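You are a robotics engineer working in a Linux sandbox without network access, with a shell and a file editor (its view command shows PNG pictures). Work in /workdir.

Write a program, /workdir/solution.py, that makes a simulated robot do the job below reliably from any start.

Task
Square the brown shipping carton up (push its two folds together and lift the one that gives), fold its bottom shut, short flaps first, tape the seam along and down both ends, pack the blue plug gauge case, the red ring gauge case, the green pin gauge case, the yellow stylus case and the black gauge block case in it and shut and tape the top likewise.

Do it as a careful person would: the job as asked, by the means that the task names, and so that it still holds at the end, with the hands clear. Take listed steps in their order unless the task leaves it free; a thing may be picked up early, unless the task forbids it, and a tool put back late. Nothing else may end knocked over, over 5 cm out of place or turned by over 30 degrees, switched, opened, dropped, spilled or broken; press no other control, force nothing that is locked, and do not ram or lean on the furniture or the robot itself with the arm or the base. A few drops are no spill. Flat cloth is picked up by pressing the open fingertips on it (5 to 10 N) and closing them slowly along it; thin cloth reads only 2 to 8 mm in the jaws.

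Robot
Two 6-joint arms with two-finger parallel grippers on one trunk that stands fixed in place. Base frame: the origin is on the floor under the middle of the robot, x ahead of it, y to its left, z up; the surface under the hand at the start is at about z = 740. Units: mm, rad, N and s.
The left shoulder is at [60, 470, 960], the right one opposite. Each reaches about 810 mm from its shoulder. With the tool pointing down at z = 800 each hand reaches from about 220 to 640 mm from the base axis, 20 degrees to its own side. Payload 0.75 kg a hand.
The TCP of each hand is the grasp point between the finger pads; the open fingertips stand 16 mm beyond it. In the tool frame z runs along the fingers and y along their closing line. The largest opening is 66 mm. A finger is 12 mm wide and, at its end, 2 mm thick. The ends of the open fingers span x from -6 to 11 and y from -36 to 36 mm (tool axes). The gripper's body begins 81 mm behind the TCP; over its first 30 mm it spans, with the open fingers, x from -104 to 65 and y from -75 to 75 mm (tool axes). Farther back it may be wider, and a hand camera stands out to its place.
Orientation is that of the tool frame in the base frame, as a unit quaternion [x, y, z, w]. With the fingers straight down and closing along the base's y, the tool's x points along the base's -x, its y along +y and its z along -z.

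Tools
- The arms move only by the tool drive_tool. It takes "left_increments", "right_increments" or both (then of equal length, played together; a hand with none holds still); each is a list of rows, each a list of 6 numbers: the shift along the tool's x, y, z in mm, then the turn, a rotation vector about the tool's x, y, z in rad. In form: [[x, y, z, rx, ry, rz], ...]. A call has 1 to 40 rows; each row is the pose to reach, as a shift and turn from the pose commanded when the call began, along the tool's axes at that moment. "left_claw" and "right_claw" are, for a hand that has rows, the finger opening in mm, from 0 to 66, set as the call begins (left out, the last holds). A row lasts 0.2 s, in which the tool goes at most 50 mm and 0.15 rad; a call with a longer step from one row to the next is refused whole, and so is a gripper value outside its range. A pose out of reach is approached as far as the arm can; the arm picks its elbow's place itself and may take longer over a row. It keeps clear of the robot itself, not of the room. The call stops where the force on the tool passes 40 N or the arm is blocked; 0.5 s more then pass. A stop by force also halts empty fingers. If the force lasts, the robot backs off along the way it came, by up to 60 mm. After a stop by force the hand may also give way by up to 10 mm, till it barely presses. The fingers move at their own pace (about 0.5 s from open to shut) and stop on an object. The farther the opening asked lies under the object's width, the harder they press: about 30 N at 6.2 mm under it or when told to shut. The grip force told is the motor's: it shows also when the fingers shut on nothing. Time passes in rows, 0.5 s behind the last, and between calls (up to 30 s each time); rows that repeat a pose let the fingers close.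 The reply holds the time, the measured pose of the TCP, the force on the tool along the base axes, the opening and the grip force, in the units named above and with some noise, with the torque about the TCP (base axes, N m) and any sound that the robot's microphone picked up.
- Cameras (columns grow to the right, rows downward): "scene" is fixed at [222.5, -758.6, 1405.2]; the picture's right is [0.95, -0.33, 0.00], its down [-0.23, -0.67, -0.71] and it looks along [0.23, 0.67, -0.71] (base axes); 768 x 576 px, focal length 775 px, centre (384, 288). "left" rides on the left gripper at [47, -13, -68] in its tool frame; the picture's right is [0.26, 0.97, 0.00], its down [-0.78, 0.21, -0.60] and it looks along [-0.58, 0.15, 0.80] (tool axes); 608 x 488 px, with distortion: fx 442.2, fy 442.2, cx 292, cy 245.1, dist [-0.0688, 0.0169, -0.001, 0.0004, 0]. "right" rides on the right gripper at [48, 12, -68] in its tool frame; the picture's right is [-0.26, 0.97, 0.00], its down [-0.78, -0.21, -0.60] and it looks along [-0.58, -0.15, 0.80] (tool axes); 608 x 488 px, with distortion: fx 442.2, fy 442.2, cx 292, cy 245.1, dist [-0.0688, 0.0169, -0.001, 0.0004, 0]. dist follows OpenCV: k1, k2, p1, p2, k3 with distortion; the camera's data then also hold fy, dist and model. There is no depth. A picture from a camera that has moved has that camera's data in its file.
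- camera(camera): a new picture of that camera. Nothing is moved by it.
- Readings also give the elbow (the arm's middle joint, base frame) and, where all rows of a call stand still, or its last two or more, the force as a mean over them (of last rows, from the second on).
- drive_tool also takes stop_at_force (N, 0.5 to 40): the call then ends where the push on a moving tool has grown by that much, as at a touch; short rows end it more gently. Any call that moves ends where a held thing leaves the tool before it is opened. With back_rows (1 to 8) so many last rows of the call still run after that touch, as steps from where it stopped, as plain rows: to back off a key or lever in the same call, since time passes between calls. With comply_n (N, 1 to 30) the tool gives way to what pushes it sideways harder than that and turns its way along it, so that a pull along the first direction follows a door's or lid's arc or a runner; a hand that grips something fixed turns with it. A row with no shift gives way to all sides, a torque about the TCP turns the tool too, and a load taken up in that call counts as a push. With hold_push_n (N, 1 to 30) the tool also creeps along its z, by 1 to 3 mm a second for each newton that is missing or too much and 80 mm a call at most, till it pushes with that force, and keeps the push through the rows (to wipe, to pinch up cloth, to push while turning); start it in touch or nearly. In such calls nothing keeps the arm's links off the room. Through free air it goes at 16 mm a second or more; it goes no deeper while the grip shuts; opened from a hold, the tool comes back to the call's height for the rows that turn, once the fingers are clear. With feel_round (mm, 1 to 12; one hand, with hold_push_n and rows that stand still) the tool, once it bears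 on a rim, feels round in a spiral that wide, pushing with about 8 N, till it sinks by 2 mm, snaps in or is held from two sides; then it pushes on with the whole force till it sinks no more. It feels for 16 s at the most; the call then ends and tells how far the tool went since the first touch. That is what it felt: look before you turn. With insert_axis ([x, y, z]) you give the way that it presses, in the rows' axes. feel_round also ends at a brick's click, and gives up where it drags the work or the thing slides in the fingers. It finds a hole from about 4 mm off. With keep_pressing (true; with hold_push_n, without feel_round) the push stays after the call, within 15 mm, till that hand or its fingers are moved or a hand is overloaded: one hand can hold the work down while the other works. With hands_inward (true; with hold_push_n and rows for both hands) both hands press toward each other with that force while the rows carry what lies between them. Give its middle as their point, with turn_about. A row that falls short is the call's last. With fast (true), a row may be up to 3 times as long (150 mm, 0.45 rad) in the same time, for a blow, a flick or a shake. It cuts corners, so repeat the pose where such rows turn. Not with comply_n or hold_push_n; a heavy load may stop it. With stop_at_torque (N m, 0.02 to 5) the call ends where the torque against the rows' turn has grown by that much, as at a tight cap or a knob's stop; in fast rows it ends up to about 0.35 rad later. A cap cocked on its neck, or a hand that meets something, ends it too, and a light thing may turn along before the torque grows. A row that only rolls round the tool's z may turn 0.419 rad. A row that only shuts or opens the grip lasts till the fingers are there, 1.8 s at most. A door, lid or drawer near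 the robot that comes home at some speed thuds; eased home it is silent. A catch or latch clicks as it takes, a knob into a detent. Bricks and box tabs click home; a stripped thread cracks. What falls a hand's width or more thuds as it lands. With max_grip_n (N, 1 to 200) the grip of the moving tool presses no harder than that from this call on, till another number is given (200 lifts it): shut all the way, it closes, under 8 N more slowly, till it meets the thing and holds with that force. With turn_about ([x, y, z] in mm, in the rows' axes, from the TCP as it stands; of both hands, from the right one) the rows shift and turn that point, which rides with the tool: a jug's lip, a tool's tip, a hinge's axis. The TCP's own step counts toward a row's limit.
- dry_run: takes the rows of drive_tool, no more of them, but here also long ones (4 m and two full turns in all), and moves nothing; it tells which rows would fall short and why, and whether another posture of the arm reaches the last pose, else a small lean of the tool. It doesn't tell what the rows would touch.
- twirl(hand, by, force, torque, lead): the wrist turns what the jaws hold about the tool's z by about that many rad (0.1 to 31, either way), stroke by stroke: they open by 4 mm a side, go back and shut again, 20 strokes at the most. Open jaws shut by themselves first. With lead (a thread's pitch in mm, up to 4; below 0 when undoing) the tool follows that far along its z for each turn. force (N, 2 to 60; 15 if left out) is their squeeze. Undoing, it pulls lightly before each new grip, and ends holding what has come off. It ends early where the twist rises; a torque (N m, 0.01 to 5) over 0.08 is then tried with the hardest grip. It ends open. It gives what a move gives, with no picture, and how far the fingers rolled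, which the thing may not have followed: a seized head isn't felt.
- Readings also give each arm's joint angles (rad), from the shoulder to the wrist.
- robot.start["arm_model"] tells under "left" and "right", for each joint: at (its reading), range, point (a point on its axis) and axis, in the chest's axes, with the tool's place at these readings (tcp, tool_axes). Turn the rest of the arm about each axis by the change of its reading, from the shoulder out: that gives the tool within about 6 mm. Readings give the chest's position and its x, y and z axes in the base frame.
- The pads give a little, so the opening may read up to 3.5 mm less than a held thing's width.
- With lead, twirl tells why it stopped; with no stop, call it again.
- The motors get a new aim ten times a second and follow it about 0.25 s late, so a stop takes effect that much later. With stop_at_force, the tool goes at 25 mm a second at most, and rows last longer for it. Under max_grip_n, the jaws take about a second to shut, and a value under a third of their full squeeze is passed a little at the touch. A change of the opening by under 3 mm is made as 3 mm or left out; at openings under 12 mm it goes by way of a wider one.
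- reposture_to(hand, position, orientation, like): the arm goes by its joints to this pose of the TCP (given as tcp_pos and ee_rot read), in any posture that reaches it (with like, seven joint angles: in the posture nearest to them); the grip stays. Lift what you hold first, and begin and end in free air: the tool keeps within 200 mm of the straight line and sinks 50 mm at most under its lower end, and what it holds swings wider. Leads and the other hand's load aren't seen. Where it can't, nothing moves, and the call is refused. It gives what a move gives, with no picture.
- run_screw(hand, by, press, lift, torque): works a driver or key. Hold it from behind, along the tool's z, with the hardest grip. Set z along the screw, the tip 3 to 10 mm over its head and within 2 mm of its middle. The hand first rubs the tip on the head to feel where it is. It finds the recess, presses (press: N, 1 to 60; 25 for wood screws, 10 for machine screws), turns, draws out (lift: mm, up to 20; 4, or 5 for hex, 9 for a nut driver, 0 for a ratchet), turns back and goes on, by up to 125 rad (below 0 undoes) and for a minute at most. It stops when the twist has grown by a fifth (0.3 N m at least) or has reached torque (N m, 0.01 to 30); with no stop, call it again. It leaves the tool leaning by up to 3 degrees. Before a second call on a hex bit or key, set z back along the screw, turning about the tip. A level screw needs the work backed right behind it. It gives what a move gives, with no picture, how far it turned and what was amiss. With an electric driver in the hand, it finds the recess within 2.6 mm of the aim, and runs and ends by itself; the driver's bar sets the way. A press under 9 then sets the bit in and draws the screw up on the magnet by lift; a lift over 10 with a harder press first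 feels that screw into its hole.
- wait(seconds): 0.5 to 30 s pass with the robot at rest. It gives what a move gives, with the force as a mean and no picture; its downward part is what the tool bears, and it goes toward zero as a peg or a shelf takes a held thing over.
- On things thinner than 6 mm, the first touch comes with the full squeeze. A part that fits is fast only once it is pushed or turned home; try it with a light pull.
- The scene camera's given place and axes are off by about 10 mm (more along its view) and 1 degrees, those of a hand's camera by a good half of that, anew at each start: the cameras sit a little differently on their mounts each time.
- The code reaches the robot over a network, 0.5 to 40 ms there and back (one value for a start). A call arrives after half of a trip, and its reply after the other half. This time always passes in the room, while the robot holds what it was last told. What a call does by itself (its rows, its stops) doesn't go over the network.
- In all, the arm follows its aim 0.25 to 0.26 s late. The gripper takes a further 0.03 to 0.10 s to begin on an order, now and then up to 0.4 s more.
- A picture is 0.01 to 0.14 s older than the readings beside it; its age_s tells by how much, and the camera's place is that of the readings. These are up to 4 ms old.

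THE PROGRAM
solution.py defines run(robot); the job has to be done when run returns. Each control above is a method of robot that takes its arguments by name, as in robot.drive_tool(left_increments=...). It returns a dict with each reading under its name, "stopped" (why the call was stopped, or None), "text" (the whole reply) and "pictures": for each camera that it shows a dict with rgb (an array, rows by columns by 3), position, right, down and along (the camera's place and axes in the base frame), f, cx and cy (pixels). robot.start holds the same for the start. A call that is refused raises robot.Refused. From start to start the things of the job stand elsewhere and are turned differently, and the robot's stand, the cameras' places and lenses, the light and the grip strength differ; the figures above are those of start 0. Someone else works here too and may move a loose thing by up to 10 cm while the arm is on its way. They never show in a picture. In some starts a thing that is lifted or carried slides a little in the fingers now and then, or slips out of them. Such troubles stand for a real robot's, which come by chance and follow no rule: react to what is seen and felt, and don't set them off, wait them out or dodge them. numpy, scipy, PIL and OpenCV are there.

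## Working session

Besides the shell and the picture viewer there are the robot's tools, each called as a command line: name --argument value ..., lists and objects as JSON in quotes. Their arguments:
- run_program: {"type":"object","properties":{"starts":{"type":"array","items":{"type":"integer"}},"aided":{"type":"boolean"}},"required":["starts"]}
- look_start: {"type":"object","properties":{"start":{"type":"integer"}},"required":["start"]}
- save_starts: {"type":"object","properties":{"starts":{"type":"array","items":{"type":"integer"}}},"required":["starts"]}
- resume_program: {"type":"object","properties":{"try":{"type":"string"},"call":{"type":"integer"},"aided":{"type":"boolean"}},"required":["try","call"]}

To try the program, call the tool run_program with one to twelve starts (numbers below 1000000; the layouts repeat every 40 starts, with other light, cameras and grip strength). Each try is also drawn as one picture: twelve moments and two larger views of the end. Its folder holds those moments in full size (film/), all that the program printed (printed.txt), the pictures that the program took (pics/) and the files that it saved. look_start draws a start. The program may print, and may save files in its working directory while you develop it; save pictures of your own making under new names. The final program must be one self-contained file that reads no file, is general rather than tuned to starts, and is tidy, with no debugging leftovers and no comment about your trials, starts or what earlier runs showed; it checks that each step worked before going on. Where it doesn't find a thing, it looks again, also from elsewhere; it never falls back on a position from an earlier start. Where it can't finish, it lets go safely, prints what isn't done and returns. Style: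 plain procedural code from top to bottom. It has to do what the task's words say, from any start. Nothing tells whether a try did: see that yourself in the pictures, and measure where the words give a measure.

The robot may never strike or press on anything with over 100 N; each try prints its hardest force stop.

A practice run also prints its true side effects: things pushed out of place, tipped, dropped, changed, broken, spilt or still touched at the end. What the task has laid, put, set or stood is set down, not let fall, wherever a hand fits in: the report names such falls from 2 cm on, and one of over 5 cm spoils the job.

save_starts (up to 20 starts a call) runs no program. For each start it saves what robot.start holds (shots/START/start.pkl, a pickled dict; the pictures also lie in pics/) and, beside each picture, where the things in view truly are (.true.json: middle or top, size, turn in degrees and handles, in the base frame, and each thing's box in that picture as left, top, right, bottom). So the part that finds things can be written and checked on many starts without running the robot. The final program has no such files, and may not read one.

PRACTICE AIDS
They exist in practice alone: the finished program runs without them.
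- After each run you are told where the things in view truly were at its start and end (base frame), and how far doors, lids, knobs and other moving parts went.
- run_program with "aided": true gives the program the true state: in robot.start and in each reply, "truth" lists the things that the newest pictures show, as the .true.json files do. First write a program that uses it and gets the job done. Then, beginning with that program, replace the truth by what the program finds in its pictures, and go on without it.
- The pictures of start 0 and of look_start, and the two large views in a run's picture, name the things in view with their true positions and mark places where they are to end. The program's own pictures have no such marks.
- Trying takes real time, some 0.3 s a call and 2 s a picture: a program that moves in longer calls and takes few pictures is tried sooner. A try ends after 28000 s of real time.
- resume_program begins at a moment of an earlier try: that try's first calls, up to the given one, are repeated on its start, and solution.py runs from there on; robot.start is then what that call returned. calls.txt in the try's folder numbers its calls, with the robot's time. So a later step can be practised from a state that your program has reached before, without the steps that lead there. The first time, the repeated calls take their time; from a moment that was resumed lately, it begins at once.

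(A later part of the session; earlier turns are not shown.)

View /workdir/tmp/a.png

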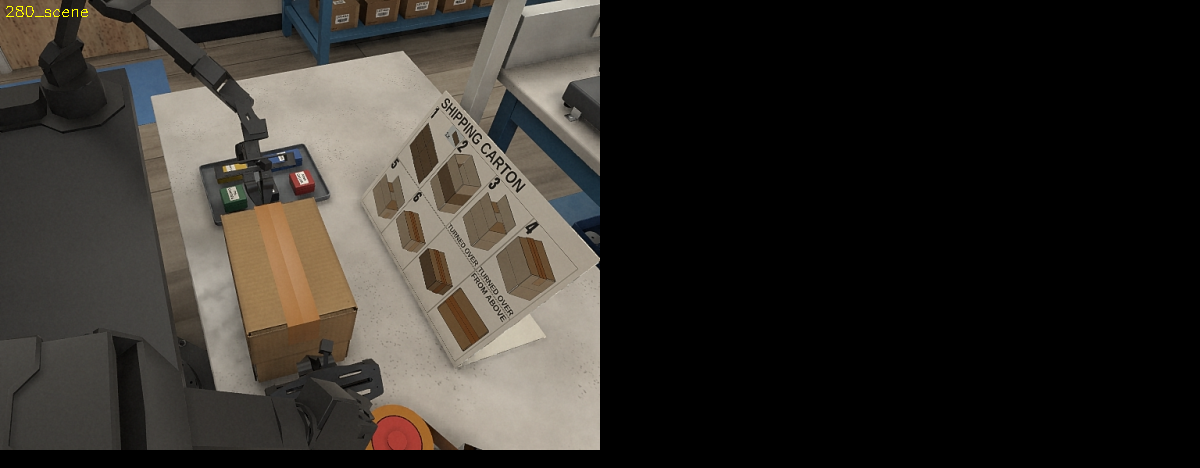

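```bash
cd /workdir; ls; echo; cat solution.py
```

```text
dev
last.sh
pics
pr.sh
runs
shots
solution.py
start0
tmp
x.sh
y.sh

import sys; sys.path.insert(0,'/workdir/dev')
from aid import *
def run(robot):
    start(robot,'045_start38',220)
    try: main()
    finally: save()
def main():
    pic('scene')
    M,u,w,_=cframe(); A=M-Z*30; boxes(); S['things']['carton']=(M-Z*40,_,np.array([120,85,92.])[[0,2,1]])
    def tool(h,pitch,roll):
        o=u if h=='left' else -u
        return rot(np.cross(o,Z),rad(pitch))@rot(u,rad(-roll))@frame(-o,Z)
    def both(A,pitch,roll,f,gap=0):
        return {h:at(A+o*(118.5+gap),tool(h,pitch,roll),-o*f,(3,0,16)) for h,o in(('left',u),('right',-u))}
    def two(*ws,**k):
        move(**{h:[w_[h] for w_ in ws] for h in HANDS},**dict(dict(speed=10,turn=0.1),**k)); show()
        C,R,_=ct(); print('    tilt',np.degrees(np.arctan2(R[:,1]@w,-R[2,1])).round(), 'th',np.degrees(_).round())
    two(both(A,45,0,0,20),both(A,45,0,0,3),both(A,45,0,10),hold=2)
    two(both(A+Z*50,45,0,10),speed=45)
    call('wait',seconds=0.5); show()
    two(both(A+Z*50,45,0,0,20))
    pic('scene')
    M,u,w,_=cframe(); A=M-Z*25
    two(both(A,15,0,0,20),left_claw=40,right_claw=40)
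    two(both(A,15,0,0,3),both(A,15,0,10),hold=2)
    two(both(A+Z*20,15,0,10))
    two(both(A+Z*40,15,0,10))
    call('wait',seconds=1); show()
    pic('scene','left')
```

```bash
cd /workdir; cat dev/mo.py; cat dev/aid.py; cat y.sh pr.sh last.sh
```

```text
import numpy as np
from scipy.spatial.transform import Rotation

X, Y, Z = np.eye(3)
rad = np.radians
HANDS = ('left', 'right')
SIDE = {'left': -1.0, 'right': 1.0}
SHOULDER = {'left': np.array([60., 470., 960.]), 'right': np.array([60., -470., 960.])}
UPPER, FORE, WRIST = np.hypot(60, 300), 300., 199.8
BEND = np.arctan2(60, 300)
LIMITS = np.array([[-3.0, 3.0], [-1.77, 1.19], [0.3, 3.05], [-3.0, 3.0], [0.2, 2.16], [-3.0, 3.0]])
FLANGE = np.array([[0, 0, 1.], [0, 1, 0], [-1, 0, 0]])
STIFFNESS = np.array([165., 200., 330., 70., 130., 16.])
SAG = np.array([0, 0.0027, 0.0014, 0.007, 0.004, 0])
FRICTION = np.array([0.003, 0.0072, 0.0075, 0.003, 0.004, 0.003])
GEARING = np.array([0.0003, 0.0015, 0.0002, 0.0005, 0.0005, 0])
HAND_BALLS = [[0, -55, -88, 33], [0, 55, -88, 33], [0, 0, -88, 40], [48, 0, -84, 28], [-65, 0, -117, 33], [-102, 0, -117, 35],
              [0, 0, -145, 42], [0, 0, -200, 48]]
S = {}


class Trouble(Exception):
    pass


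def unit(v):
    v = np.asarray(v, float)
    return v / np.linalg.norm(v)


def mat(r):
    return Rotation.from_rotvec(r).as_matrix()


def rot(axis, angle):
    x, y, z = unit(axis)
    K = np.array([[0, -z, y], [z, 0, -x], [-y, x, 0]])
    return np.eye(3) + np.sin(angle) * K + (1 - np.cos(angle)) * K @ K


def rotvec(R):
    return Rotation.from_matrix(R).as_rotvec()


def frame(z, x):
    z = unit(z)
    x = unit(np.asarray(x, float) - np.dot(x, z) * z)
    return np.column_stack([x, np.cross(z, x), z])


def chain(hand, q):
    s = SIDE[hand]
    A = rot(Z, s * q[0])
    elbow = SHOULDER[hand] + A @ rot(Y, q[1]) @ [60., 0, 300.]
    B = A @ rot(Y, q[1] + q[2] - np.pi / 2)
    wrist = elbow + B[:, 0] * FORE
    C = B @ rot(X, s * q[3])
    D = C @ rot(Y, q[4])
    R = D @ rot(X, s * q[5]) @ FLANGE
    points = np.array([SHOULDER[hand], SHOULDER[hand], elbow, wrist, wrist, wrist])
    axes = np.array([s * Z, A[:, 1], A[:, 1], s * B[:, 0], C[:, 1], s * D[:, 0]])
    return wrist + R[:, 2] * WRIST, R, points, axes


def fk(hand, q):
    return chain(hand, q)[:2]


def ik(hand, p, R):
    s = SIDE[hand]
    w = np.asarray(p) - R[:, 2] * WRIST - SHOULDER[hand]
    d = min(np.linalg.norm(w), UPPER + FORE - 0.001)
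    q1 = np.arctan2(w[1], w[0])
    q2 = np.arctan2(np.hypot(w[0], w[1]), w[2]) - np.arccos((UPPER**2 + d * d - FORE**2) / (2 * UPPER * d)) - BEND
    q3 = np.pi - np.arccos((UPPER**2 + FORE**2 - d * d) / (2 * UPPER * FORE)) + BEND
    M = (rot(Z, q1) @ rot(Y, q2 + q3 - np.pi / 2)).T @ R @ FLANGE.T
    return np.array([s * q1, q2, q3, s * np.arctan2(M[1, 0], -M[2, 0]), np.arccos(np.clip(M[0, 0], -1, 1)),
                     s * np.arctan2(M[0, 1], M[0, 2])])


def margin(hand, p, R):
    q = ik(hand, p, R)
    return min((q - LIMITS[:, 0]).min(), (LIMITS[:, 1] - q).min())


def torques(points, axes, at, force):
    return np.sum(np.cross((at - points) / 1000, force) * axes, axis=1)


def weight_torques(hand, q):
    p, R, points, axes = chain(hand, q)
    g = torques(points, axes, points[3] + 100 * R[:, 2], 9.8 * Z)
    g[:3] += torques(points, axes, (points[2] + points[3]) / 2, 7.8 * Z)[:3]
    g[:2] += torques(points, axes, (points[0] + points[2]) / 2, 9.8 * Z)[:2]
    return g


def call(name, **arguments):
    reply = getattr(S['robot'], name)(**arguments)
    S['now'].update(reply)
    return reply


def reading(hand):
    return np.array(S['now'][hand + '_tcp_pos'], float), Rotation.from_quat(S['now'][hand + '_ee_rot']).as_matrix()


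def joints(hand):
    return ik(hand, *reading(hand)) + S[hand]['offset']


def pose(hand):
    return fk(hand, joints(hand))


def goal(hand):
    return fk(hand, S[hand]['q'])


def restart(hand):
    """Commands the arm to stay where it is, so that its commanded pose is known again."""
    S[hand].update(q=joints(hand), slip=np.zeros(6), trim=np.zeros(6))
    p, R = S[hand]['sent'] = command(hand, S[hand]['q'], np.zeros(3))
    call('reposture_to', hand=hand, position=p.tolist(), orientation=Rotation.from_matrix(R).as_quat().tolist(),
         like=list(S['now'][hand + '_joint angles']))


def command(hand, q, push):
    """The pose to send so that the soft, rubbing joints come to q while the tool pushes with this force."""
    arm = S[hand]
    arm['slip'] = np.clip(arm['slip'] + (q - arm['q']) / 0.004, -1, 1)
    arm['q'], arm['push'] = q, push
    p, R, points, axes = chain(hand, q)
    load = torques(points, axes, p + R @ arm['tip'], push)
    if arm['load'] is not None:
        load += torques(points, axes, p + R @ arm['load'][1], arm['load'][0] * Z)
    g = weight_torques(hand, q)
    give = load / STIFFNESS + SAG * g + (FRICTION + GEARING * np.abs(g + load)) * arm['slip']
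    return fk(hand, q - arm['offset'] + give + arm['trim'])


def play(tracks, **options):
    """tracks: for each hand a list of (joint angles, push), one for each row."""
    count = len(next(iter(tracks.values())))
    for first in range(0, count, 40):
        arguments = dict(options)
        for hand, track in tracks.items():
            p0, R0 = S[hand]['sent']
            rows = []
            for q, push in track[first:first + 40]:
                p, R = S[hand]['sent'] = command(hand, q, push)
                rows.append([float(v) for v in np.r_[R0.T @ (p - p0), rotvec(R0.T @ R)]])
            arguments[hand + '_increments'] = rows
        if call('drive_tool', **arguments)['stopped']:
            for hand in tracks:
                restart(hand)
            return False
    return True


def move(left=None, right=None, speed=25., turn=0.1, hold=0, by_joints=False, **options):
    """Takes the hands through lists of (position, axes) or (position, axes, push). False if it was stopped."""
    ways = {h: [(*goal(h), S[h]['push'])] + [(np.asarray(w[0], float), w[1], np.asarray(w[2] if len(w) > 2 else (0, 0, 0), float))
                                             for w in way] for h, way in (('left', left), ('right', right)) if way}
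    tracks = {h: [] for h in ways}
    for i in range(len(next(iter(ways.values()))) - 1):
        def between(h, t):
            (p0, R0, f0), (p1, R1, f1) = ways[h][i:i + 2]
            if by_joints:
                return (1 - t) * ik(h, p0, R0) + t * ik(h, p1, R1), f0 + t * (f1 - f0)
            return ik(h, p0 + t * (p1 - p0), mat(t * rotvec(R1 @ R0.T)) @ R0), f0 + t * (f1 - f0)
        need = 0
        for h in ways:
            P = [fk(h, between(h, t)[0]) for t in np.linspace(0, 1, 7)]
            need = max(need, np.linalg.norm(ways[h][i + 1][2] - ways[h][i][2]) / 6,
                       *[6 * max(np.linalg.norm(b[0] - a[0]) / speed, np.linalg.norm(rotvec(b[1] @ a[1].T)) / turn) for a, b in zip(P, P[1:])])
        n = int(need) + 1
        for h in ways:
            tracks[h] += [between(h, (j + 1) / n) for j in range(n)]
    for h, track in tracks.items():
        Q = np.array([S[h]['q']] + [t[0] for t in track])
        if np.any(Q[1:] < LIMITS[:, 0] - 0.03) or np.any(Q[1:] > LIMITS[:, 1] + 0.02) or np.abs(np.diff(Q, axis=0)).max() > 1:
            raise Trouble(f'the {h} arm cannot go there {Q.min(0).round(2)} {Q.max(0).round(2)}')
        track += [track[-1]] * hold
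    return play(tracks, **options)


def settle(*hands, within=1.5):
    for _ in range(3):
        off = [h for h in hands if np.linalg.norm(np.subtract(*[p + R @ S[h]['tip'] for p, R in (pose(h), goal(h))])) > within]
        if not off:
            return
        for h in off:
            miss = S[h]['q'] - joints(h)
            short = miss * S[h]['slip'] > 0
            S[h]['trim'] = S[h]['trim'] + np.clip(miss, -0.02, 0.02) * np.where(short, 1, 0.5)
            S[h]['slip'] = np.where(np.abs(miss) > 0.002, np.sign(miss), S[h]['slip'])
        play({h: [(S[h]['q'], S[h]['push'])] for h in off})


def balls(hand, q):
    """Spheres (x, y, z, radius) that wrap the hand, its load and the forearm."""
    p, R, points, _ = chain(hand, q)
    half = S['now'][hand + '_gripper_width'] / 2
    local = np.array([[2, s * (half + out), z, r] for s in (-1, 1) for out, z, r in ((2, 8, 9), (8, -20, 17), (12, -50, 22))]
                     + HAND_BALLS + S[hand]['held'], float)
    forearm = [np.r_[points[3] + t * (points[2] - points[3]), 45] for t in (0.25, 0.5, 0.75, 1)]
    return np.vstack([np.c_[p + local[:, :3] @ R.T, local[:, 3]], forearm])


def gaps(hand, q, other):
    B = balls(hand, q)
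    out = [np.linalg.norm(B[:, None, :3] - other[:, :3], axis=2) - other[:, 3]]
    for centre, axes, half in S['things'].values():
        d = np.abs((B[:, :3] - centre) @ axes) - half
        out.append((np.linalg.norm(np.maximum(d, 0), axis=1) + np.minimum(d.max(axis=1), 0))[:, None])
    return np.hstack(out) - B[:, 3:]


def travel(hand, p, R, *_, **options):
    """Takes one hand to a pose round everything that is known to stand in the way."""
    name = HANDS[hand == 'left']
    other = balls(name, S[name]['q'])
    first, last = S[hand]['q'], ik(hand, p, R)
    need = np.minimum(np.minimum(gaps(hand, first, other), gaps(hand, last, other)) - 4, 25)

    def length(a, b):
        return np.abs((b - a) * [450, 450, 350, 120, 220, 90]).sum()

    def free(a, b):
        steps = np.linspace(0, 1, int(length(a, b) / 30) + 3)[1:]
        return all((gaps(hand, a + t * (b - a), other) >= need).all() for t in steps[np.argsort(np.abs(steps - 0.5))])

    rng = np.random.default_rng(0)
    nodes, ways = [first], [[]]
    ends, backs = [last], [[last]]
    way = [last] if free(first, last) else None
    for spread in np.repeat([0.15, 0.3, 0.5, 0.8], 4):
        if way:
            break
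        tries = first + rng.uniform(-0.1, 1.1, (25, 1)) * (last - first) + rng.normal(size=(25, 6)) * spread - [0, spread / 2, 0, 0, 0, 0]
        for q in sorted(np.clip(tries, LIMITS[:, 0] + 0.05, LIMITS[:, 1] - 0.05), key=lambda q: length(first, q) + length(q, last)):
            if (gaps(hand, q, other) < need).any():
                continue
            i, j = (next((k for k in np.argsort([length(n, q) for n in tree])[:3] if free(tree[k], q)), None) for tree in (nodes, ends))
            if i is not None and j is not None:
                way = ways[i] + [q] + backs[j]
                break
            if i is not None:
                nodes.append(q), ways.append(ways[i] + [q])
            if j is not None:
                ends.append(q), backs.append([q] + backs[j])
    if not way:
        raise Trouble(f'no free way for the {hand} arm')
    return move(**{hand: [fk(hand, q) for q in way]}, by_joints=True, **options)


def begin(robot):
    S.update(robot=robot, now=dict(robot.start), things={})
    for hand in HANDS:
        S[hand] = dict(offset=np.zeros(6), tip=np.array([2., 0, 16]), load=None, held=[])
"""aided-experiment helpers on top of mo.py"""
import sys,pickle,copy
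sys.path.insert(0,'/workdir/dev')
import mo
from mo import *
from lib import carton_truth, OFF
np.set_printoptions(precision=1, suppress=True, linewidth=200)
LOG=[]; T={}; N=[0]
_call=mo.call
def call(name,**k):
    o=_call(name,**k); N[0]+=1
    for t in o.get('truth',[]): T[t['name'].replace('brown shipping ','')]=dict(t,n=N[0])
    LOG.append(dict(o,n=N[0],name=name,state=copy.deepcopy({k:v for k,v in S.items() if k not in('robot','now')})))
    for k in o:
        if 'out of reach' in k or 'sound' in k or 'heard' in k: print('   >>',N[0],k,o[k])
    return o
mo.call=call
def start(robot,run=None,n=None):
    begin(robot)
    for t in robot.start.get('truth',[]): T[t['name'].replace('brown shipping ','')]=dict(t,n=n or 0)
    for h in HANDS: S[h]['offset']=OFF[h].copy()
    if not run:
        for h in HANDS: restart(h)
    if run:
        l=[l for l in pickle.load(open(f'/workdir/runs/{run}/log.pkl','rb')) if l['n']==n][0]; N[0]=n
        if 'state' in l:
            for k,v in l['state'].items(): S[k]=dict(S[k],**v) if k in HANDS else v
        if 'state' not in l or l.get('stopped'):
            for h in HANDS: restart(h)
def angles():
    out=[]
    for k,t in sorted(T.items()):
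        if t['n']==N[0] and 'now' in t and abs(t['now'])>3 and 'back wall' not in k and not('right wall' in k and T.get('carton left wall',{}).get('n')==N[0]): out.append(''.join(w[0] for w in k.split()[1:]).upper()+f"={t['now']:.0f}")
    try:
        C,R,th=ct(); out.append(f"M{(C+80*R[:,2]).round().astype(int)} r{np.degrees(rotvec(R@near_axes(R).T)).round().astype(int)}")
    except Exception as e: pass
    return ' '.join(out)
def near_axes(R): return np.where(np.abs(R)>=np.abs(R).max(0),np.sign(R),0)
def ct(): return carton_truth(S['now']['truth'])
def show(tag='',hs=HANDS):
    s=f'#{N[0]} {tag}'
    for h in hs:
        (p,R),(g,G)=pose(h),goal(h); t=S[h]['tip']
        s+=f" {h[0]}{(p+R@t).round().astype(int)} e{(p+R@t-g-G@t).round().astype(int)} F{np.array(S['now'][h+'_ft_force']).round().astype(int)}"
    print(s,(S['now']['stopped'] or '')[11:70],'|',angles())
def mv(tag='',**k):
    r=move(**k); show(tag,[h for h in HANDS if k.get(h)]); return r
def pic(*cs):
    for c in cs: call('camera',camera=c)
def save(): pickle.dump(LOG,open('log.pkl','wb')); print(' '*1500)
def at(tip,R,push=(0,0,0),pt=(2,0,16)): return np.asarray(tip,float)-R@pt,R,np.asarray(push,float)
def lean(toward,deg,x): return frame(-Z*np.cos(rad(deg))-unit(toward)*np.sin(rad(deg)),x)
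def look(h,eye,to,up=Z):
    Mp=np.array([47.4,12.5*SIDE[h],-67.7]); a=unit([-0.577,-0.153*SIDE[h],0.803]); d=unit([-0.776,-0.205*SIDE[h],-0.597])
    R=frame(unit(np.array(to,float)-eye),up)@frame(a,d).T
    return np.array(eye,float)-R@Mp,R
def cframe():
    """middle, u (leftwards), w (away), carton axes"""
    C,R,th=ct(); u=-R[:,0].copy(); u[2]=0; u=unit(u)
    if u[1]<0: u=-u
    return C+80*R[:,2],u,np.cross(u,Z),R
def boxes(carton=True):
    th=S['things']
    th['table']=(np.array([500,0,640.]),np.eye(3),np.array([900,1500,100.]))
    th['plate']=(np.array([0,0,783.]),np.eye(3),np.array([195,700,50.]))
    for k,n,top in (('tray','grey outgoing tray',778),('gun','red tape gun',798)):
        if n in T and T[n]['centre'][2]<780:
            t=T[n]; th[k]=(np.r_[t['centre'][:2],740],rot(Z,rad(t['yaw'])),np.r_[np.array(t['size'][:2])/2,top-740])
    th['card']=(np.array([720,-170,873.]),rot(Y,rad(37)),np.array([5,220,170.]))
    if carton:
        C,R,_=ct(); th['carton']=(C+80*R[:,2],R,np.array([120,132,85.]))
def go(tag,h,pose_,**k):
    r=travel(h,*pose_,**k); show(tag,[h]); return r
ROLLER=np.array([-12.,-33,258])
def gun_in_hand():
    t=T['red tape gun']; p,R=pose('right')
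    if t['n']!=N[0]: return 'gun unseen'
    c,h=R.T@(np.array(t['centre'])-p),R.T@(np.array(t['handles'][0])-p)
    return f"gun c{c.round()} h{h.round()} w{S['now']['right_gripper_width']}"
def roller(c,s,lam,push=(0,0,0)):
    l=rad(lam); z=-Z*np.cos(l)-s*np.sin(l)
    return at(c,frame(z,np.cross(s,Z)),push,ROLLER)
PIVOT=np.array([0,0,11.5])
def gun(c,s,lam,push=(0,0,0)):
    beta,length,side=S.get('gun',(28,247,0))
    l=rad(lam); push=np.asarray(push,float); n=np.cross(s,Z)
    a=-Z*np.cos(l)-s*np.sin(l); f=s*np.cos(l)-Z*np.sin(l)
    arm=length*a+33*f+side*n; k=np.cross(a,f)
    m=(np.cross(arm,-push)+np.cross(112*a-12*f,-4*Z))@k/1000
    rock=rad(S.get('slop',3)*np.tanh(m/0.2)+S.get('give',2.7)*m)
    R=rot(k,-rock)@frame(a*np.cos(rad(beta))-n*np.sin(rad(beta)),n)
    S['right']['tip']=PIVOT+R.T@arm; S['right']['load']=(4,PIVOT+R.T@(112*a-12*f))
    return np.asarray(c,float)-arm-R@PIVOT,R,push
def gun_truth():
    t=T['red tape gun']
    p,R=pose('right'); c,h=np.array(t['centre']),np.array(t['handles'][0])
    d=c-h; y=R[:,1]-(R[:,1]@d)*d/(d@d); d=unit(d); y=unit(y); ang=np.arctan2(17,89)
    a=d*np.cos(ang)-y*np.sin(ang); gy=d*np.sin(ang)+y*np.cos(ang)
    r=c+141*a-52*gy; P=p+R@PIVOT; n=np.cross(gy,a); al=R.T@a
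    return r,np.degrees(np.arcsin(-al[1])),(np.degrees(np.arctan2(al[0],al[2])),(r-P)@a,(r-P)@n)
def true_roller():
    if T['red tape gun']['n']!=N[0]: return 'gun unseen'
    r,rock,g=gun_truth()
    return f"roller{r.round()} rock {rock:.1f} {np.round(g)} w{S['now']['right_gripper_width']}"
def want():
    p,R=goal('right'); return (p+R@S['right']['tip']).round()
def step(*way,**k):
    move(right=list(way),**dict(dict(speed=6,turn=0.05),**k)); print(f'#{N[0]} want',want(),'F',np.round(S['now']['right_ft_force']),true_roller(),'|',angles()[-32:])
#!/bin/bash
# usage: y.sh [run n] <<E body E
( echo "import sys; sys.path.insert(0,'/workdir/dev')
from aid import *
def run(robot):
    start(robot${1:+,'$1',$2})
    try: main()
    finally: save()"; cat ) > /workdir/solution.py
#!/bin/bash
cat ${1:-$(/workdir/last.sh)}/printed.txt | sed 's/gun\[[^|]*//; s/ *$//' | cut -c1-${2:-230}
#!/bin/bash
ls -d /workdir/runs/*_start* | sort | tail -1
```

```bash
cd /workdir; for r in 045 046 047; do echo == $r; ./pr.sh runs/${r}_start38 250 | head -40; done; sed -n '/def main/,$p' runs/047_start38/solution.py
```

```text
== 045
#219  l[384 -38 857] e[-1  0 -2] F[ 1 -1  1]  | BBF=91 FBF=91 LBF=104 LW=90 M[ 376 -182  871] r[ 0  0 -3]
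#220  r[ 366 -328  858] e[-1 -1 -1] F[-5 -1  0]  | BBF=91 FBF=91 LBF=104 LW=90 RBF=105 M[ 376 -182  871] r[ 0  0 -3]
#221  l[387 -60 854] e[ 4  4 -5] F[-5 27  1] r[ 372 -307  857] e[ 3 -5 -2] F[ -7 -23   1]  | BBF=91 FBF=91 LBF=104 LW=90 RBF=105 M[ 376 -182  871] r[ 0  0 -3]
    tilt -0.0 th 90.0
#222  l[369 -75 949] e[-14 -10   1] F[ 0 -2  2] r[ 363 -294  949] e[-5  7  1] F[1 0 2]  | BBF=91 FBF=91 LBF=104 LW=90 RBF=104 M[ 376 -175  871] r[ 0  0 -6]
    tilt -0.0 th 90.0
#224  l[368 -74 948] e[-15 -10  -1] F[-4  4  2] r[ 365 -294  948] e[-4  7  0] F[-2  1  2]  | BBF=91 FBF=91 LBF=104 LW=90 RBF=104 M[ 376 -175  871] r[ 0  0 -6]
    tilt -0.0 th 90.0
#225  l[369 -74 947] e[-15 -10  -2] F[-2  1 -1] r[ 366 -295  948] e[-4  6 -2] F[ 1  1 -4]  | BBF=91 FBF=91 LBF=104 LW=90 RBF=104 M[ 376 -175  871] r[ 0  0 -6]
    tilt -0.0 th 90.0
#226  l[371 -74 954] e[-13 -10   4] F[ 4 -4 -3] r[ 366 -295  950] e[-3  6  0] F[ 2  0 -4]  | BBF=91 FBF=91 LBF=104 LW=90 RBF=104 M[ 376 -175  871] r[ 0  0 -6]
    tilt -0.0 th 90.0
#227  l[369 -74 951] e[-14  -9   1] F[ 4 -3 -3] r[ 363 -294  951] e[-6  7  0] F[ 5 -1 -4]  | BBF=91 FBF=91 LBF=104 LW=90 RBF=104 M[ 376 -175  871] r[ 0  0 -6]
    tilt -0.0 th 90.0
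#229  l[373 -91 927] e[-10 -26  53] F[-3  4 20] r[ 366 -290  877] e[-3 10  2] F[-1 -2 -3]  | BBF=91 FBF=91 LBF=104 LW=90 RBF=104 M[ 382 -167  871] r[ 0  0 -3]
    tilt -0.0 th 90.0
#232  l[ 383 -103  928] e[0 0 0] F[ 2 -2  2] r[ 364 -290  807] e[1 0 0] F[1 1 0]  | BBF=91 FBF=91 LBF=105 LW=90 RBF=105 M[ 383 -167  871] r[ 0  0 -3]
    tilt 0.0 th 90.0
#235  l[385 -93 928] e[0 0 0] F[-2  2 -1] r[ 363 -308  804] e[0 0 0] F[-2  1  0]  | BBF=91 FBF=91 LBF=105 LW=90 RBF=105 M[ 382 -163  871] r[ 0  0 -3]
    tilt 0.0 th 90.0

== 046
#223  l[387 -59 863] e[ 4  4 -6] F[ 2 20 -3] r[ 370 -307  866] e[ 1 -6 -3] F[ -1 -22  -5]  | BBF=91 FBF=91 LBF=104 LW=90 RBF=105 M[ 376 -182  871] r[ 0  0 -4]
    tilt -0.0 th 90.0
#224  l[389 -60 875] e[ 6  4 -4] F[ 3 20 -3] r[ 369 -307  875] e[ 0 -6 -3] F[ -2 -22  -5]  | BBF=91 FBF=91 LBF=104 LW=90 RBF=105 M[ 376 -182  871] r[ 0  0 -4]
    tilt -0.0 th 90.0
#225  l[388 -59 896] e[ 5  4 -3] F[ 1 21 -3] r[ 370 -307  895] e[ 1 -5 -3] F[ -2 -20  -4]  | BBF=91 FBF=91 LBF=104 LW=90 RBF=105 M[ 376 -181  871] r[ 0  0 -4]
    tilt 0.0 th 90.0
#226  l[389 -60 915] e[ 5  4 -4] F[ 0 20 -4] r[ 369 -306  915] e[ 1 -5 -3] F[ -1 -21  -6]  | BBF=91 FBF=91 LBF=104 LW=90 RBF=105 M[ 376 -182  872] r[ 0  0 -4]
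    tilt 0.0 th 90.0
#228  l[389 -60 917] e[ 6  3 -1] F[ 5 15  0] r[ 368 -304  917] e[ 0 -3 -2] F[  0 -18   2]  | BBF=91 FBF=91 LBF=104 LW=90 RBF=105 M[ 375 -180  875] r[ 0  0 -5]
    tilt -0.0 th 90.0
#229  l[383 -66 924] e[ 0 -2  5] F[2 9 5] r[ 368 -299  921] e[-1  1  3] F[  1 -10   5]  | BBF=91 FBF=91 LBF=104 LW=90 RBF=104 M[ 374 -180  871] r[ 0  0 -4]
    tilt -0.0 th 90.0
#230  l[384 -65 924] e[ 1 -1  6] F[-2 14  6] r[ 369 -300  921] e[0 0 3] F[ -6 -10   9]  | BBF=91 FBF=91 LBF=104 LW=90 RBF=104 M[ 375 -180  871] r[ 0  0 -5]
    tilt -0.0 th 90.0

== 047
#222  l[386 -60 835] e[ 3  4 -5] F[-5 23  1] r[ 369 -307  838] e[ 1 -5 -3] F[ -5 -18   2]  | BBF=91 FBF=91 LBF=104 LW=90 RBF=105 M[ 376 -182  871] r[ 0  0 -3]
    tilt -0.0 th 90.0
#223  l[388 -59 845] e[ 5  4 -5] F[ 2 17 -3] r[ 370 -306  847] e[ 1 -5 -4] F[ -2 -18  -5]  | BBF=91 FBF=91 LBF=104 LW=90 RBF=105 M[ 375 -181  871] r[ 0  0 -4]
    tilt -0.0 th 90.0
#224  l[388 -59 855] e[ 5  5 -6] F[ 1 19 -3] r[ 369 -306  857] e[ 0 -5 -4] F[ -1 -17  -4]  | BBF=91 FBF=91 LBF=104 LW=90 RBF=105 M[ 375 -181  871] r[ 0  0 -4]
    tilt 0.0 th 90.0
#226  l[388 -60 877] e[ 5  4 -3] F[ 6  7 -3] r[ 369 -304  879] e[ 0 -3 -1] F[  0 -15   2]  | BBF=91 FBF=91 LBF=104 LW=90 RBF=105 M[ 375 -180  871] r[ 0  0 -5]
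    tilt 0.0 th 90.0
#227  l[388 -62 908] e[ 5  2 -2] F[ 3 12  2] r[ 366 -302  908] e[-3 -1 -2] F[ -2 -12   2]  | BBF=91 FBF=91 LBF=104 LW=90 RBF=105 M[ 375 -181  873] r[-1  0 -5]
    tilt -0.0 th 90.0

def main():
    pic('scene')
    M,u,w,_=cframe(); A=M-Z*30; boxes(); S['things']['carton']=(M-Z*40,_,np.array([120,85,92.])[[0,2,1]])
    def tool(h,pitch,roll):
        o=u if h=='left' else -u
        return rot(np.cross(o,Z),rad(pitch))@rot(u,rad(-roll))@frame(-o,Z)
    def both(A,pitch,roll,f,gap=0):
        return {h:at(A+o*(118.5+gap),tool(h,pitch,roll),-o*f,(3,0,16)) for h,o in(('left',u),('right',-u))}
    def two(*ws,**k):
        move(**{h:[w_[h] for w_ in ws] for h in HANDS},**dict(dict(speed=10,turn=0.1),**k)); show()
        C,R,_=ct(); print('    tilt',np.degrees(np.arctan2(R[:,1]@w,-R[2,1])).round(), 'th',np.degrees(_).round())
    two(both(A,45,0,0,20),both(A,45,0,0,3),both(A,45,0,10),hold=2)
    for z in (10,20): two(both(A+Z*z,45,0,10))
    pic('scene')
    for p in (30,15): two(both(A+Z*(100-p*2),p,0,10))
    pic('scene')
```

```bash
cd /workdir; sed -i 's/speed=45/speed=30/' solution.py; echo ok
```

```text
ok
```

resume_program --try "runs/045_start38" --call 220 --aided true

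```text
start 38: the program crashed; ended at 688 s after 3 calls; force stops 0; side effects: rp carton right is still touched; rp carton left is still touched; picture: runs/049_start38/film.png
truly, at the start (base frame, mm): brown shipping carton middle [410.0, -100.0, 742.0], turned -90.0 degrees; blue plug gauge case middle [492.0, 206.0, 758.0], turned -90.0 degrees; brown shipping carton inside top [365.0, -100.0, 823.0], turned -90.0 degrees; red ring gauge case middle [512.0, 120.0, 759.0], turned -90.0 degrees; green pin gauge case middle [350.0, 120.0, 760.0], turned -90.0 degrees; yellow stylus case middle [365.0, 206.0, 757.0], turned -90.0 degrees; black gauge block case middle [430.0, 120.0, 758.0], turned -90.0 degrees; grey outgoing tray middle [430.0, 160.0, 748.0], turned -90.0 degrees; brown shipping carton left bottom flap middle [323.0, -65.0, 748.0], turned to 0.0 degrees (shut 90.0, open 0.0); brown shipping carton front bottom flap middle [319.0, -100.0, 742.0], turned to 0.0 degrees (shut 90.0, open 0.0); brown shipping carton left wall middle [410.0, -65.0, 748.0], turned to 2.0 degrees (shut 90.0, open 0.0); brown shipping carton back bottom flap middle [319.0, -260.0, 751.0], turned to 0.0 degrees (shut 90.0, open 0.0); brown shipping carton back wall middle [410.0, -260.0, 751.0], turned to 178.0 degrees (shut 90.0, open 0.0); brown shipping carton right bottom flap middle [323.0, -295.0, 745.0], turned to -0.0 degrees (shut 90.0, open 0.0); brown shipping carton left top flap middle [497.0, -65.0, 748.0], turned to 0.0 degrees (shut 90.0, open 0.0); brown shipping carton front top flap middle [501.0, -100.0, 742.0], turned to 0.0 degrees (shut 90.0, open 0.0)
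truly, at the end (base frame, mm): brown shipping carton middle [294.0, -177.0, 871.0], turned -94.0 degrees; blue plug gauge case middle [492.0, 206.0, 758.0], turned -90.0 degrees; brown shipping carton inside top [376.0, -182.0, 916.0], turned -94.0 degrees; red ring gauge case middle [512.0, 120.0, 759.0], turned -90.0 degrees; green pin gauge case middle [350.0, 120.0, 760.0], turned -90.0 degrees; yellow stylus case middle [365.0, 206.0, 757.0], turned -90.0 degrees; black gauge block case middle [430.0, 120.0, 758.0], turned -90.0 degrees; brown shipping carton right wall middle [369.0, -299.0, 871.0], turned to 90.0 degrees (shut 90.0, open 0.0); brown shipping carton left wall middle [383.0, -66.0, 871.0], turned to 90.0 degrees (shut 90.0, open 0.0); brown shipping carton left top flap middle [383.0, -66.0, 784.0], turned to 0.4 degrees (shut 90.0, open 0.0); brown shipping carton right top flap middle [369.0, -299.0, 784.0], turned to 0.4 degrees (shut 90.0, open 0.0); brown shipping carton right bottom flap middle [371.0, -260.0, 908.0], turned to 104.8 degrees (shut 90.0, open 0.0); brown shipping carton left bottom flap middle [381.0, -105.0, 908.0], turned to 104.4 degrees (shut 90.0, open 0.0); brown shipping carton back wall middle [458.0, -187.0, 871.0], turned to 90.1 degrees (shut 90.0, open 0.0); brown shipping carton back bottom flap middle [417.0, -185.0, 921.0], turned to 90.9 degrees (shut 90.0, open 0.0); brown shipping carton front bottom flap middle [335.0, -180.0, 921.0], turned to 91.2 degrees (shut 90.0, open 0.0)
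truly, parts that move: brown shipping carton left bottom flap turns from 90 (shut) to 0 (open) degrees: 0 at the start, 0 to 104.4 on the way, 104.4 at the end; brown shipping carton front bottom flap turns from 90 (shut) to 0 (open) degrees: 0 at the start, 0 to 91.2 on the way, 91.2 at the end; brown shipping carton left wall turns from 90 (shut) to 0 (open) degrees: 2 at the start, 2 to 90 on the way, 90 at the end; brown shipping carton back bottom flap turns from 90 (shut) to 0 (open) degrees: 0 at the start, 0 to 90.9 on the way, 90.9 at the end; brown shipping carton back wall turns from 90 (shut) to 0 (open) degrees: 178 at the start, 90 to 178 on the way, 90.1 at the end; brown shipping carton right bottom flap turns from 90 (shut) to 0 (open) degrees: -0 at the start, -0 to 104.8 on the way, 104.8 at the end; brown shipping carton left top flap turns from 90 (shut) to 0 (open) degrees: 0 at the start, 0 to 0.4 on the way, 0.4 at the end; brown shipping carton front top flap turns from 90 (shut) to 0 (open) degrees: 0 at the start, 0 to 1 on the way, 1 at the end
                                                                                                                                                                                                                                                                                                                                                                                                                                                                                                                                                                                                                                                                                                                                                                                                                                                                                                                                                                                                                                                                                                                                                                                                                                         
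Traceback (most recent call last):
  File "solution.py", line 5, in run
    try: main()
         ~~~~^^
  File "solution.py", line 19, in main
    two(both(A+Z*50,45,0,10),speed=30)
    ~~~^^^^^^^^^^^^^^^^^^^^^^^^^^^^^^^
  File "solution.py", line 16, in two
    move(**{h:[w_[h] for w_ in ws] for h in HANDS},**dict(dict(speed=10,turn=0.1),**k)); show()
    ~~~~^^^^^^^^^^^^^^^^^^^^^^^^^^^^^^^^^^^^^^^^^^^^^^^^^^^^^^^^^^^^^^^^^^^^^^^^^^^^^^^
  File "/workdir/dev/mo.py", line 185, in move
    return play(tracks, **options)
  File "/workdir/dev/mo.py", line 154, in play
    if call('drive_tool', **arguments)['stopped']:
       ~~~~^^^^^^^^^^^^^^^^^^^^^^^^^^^
  File "/workdir/dev/aid.py", line 11, in call
    o=_call(name,**k); N[0]+=1
  File "/workdir/dev/mo.py", line 99, in call
    reply = getattr(S['robot'], name)(**arguments)
Refused: row 1 steps farther than a row can; nothing moved
```

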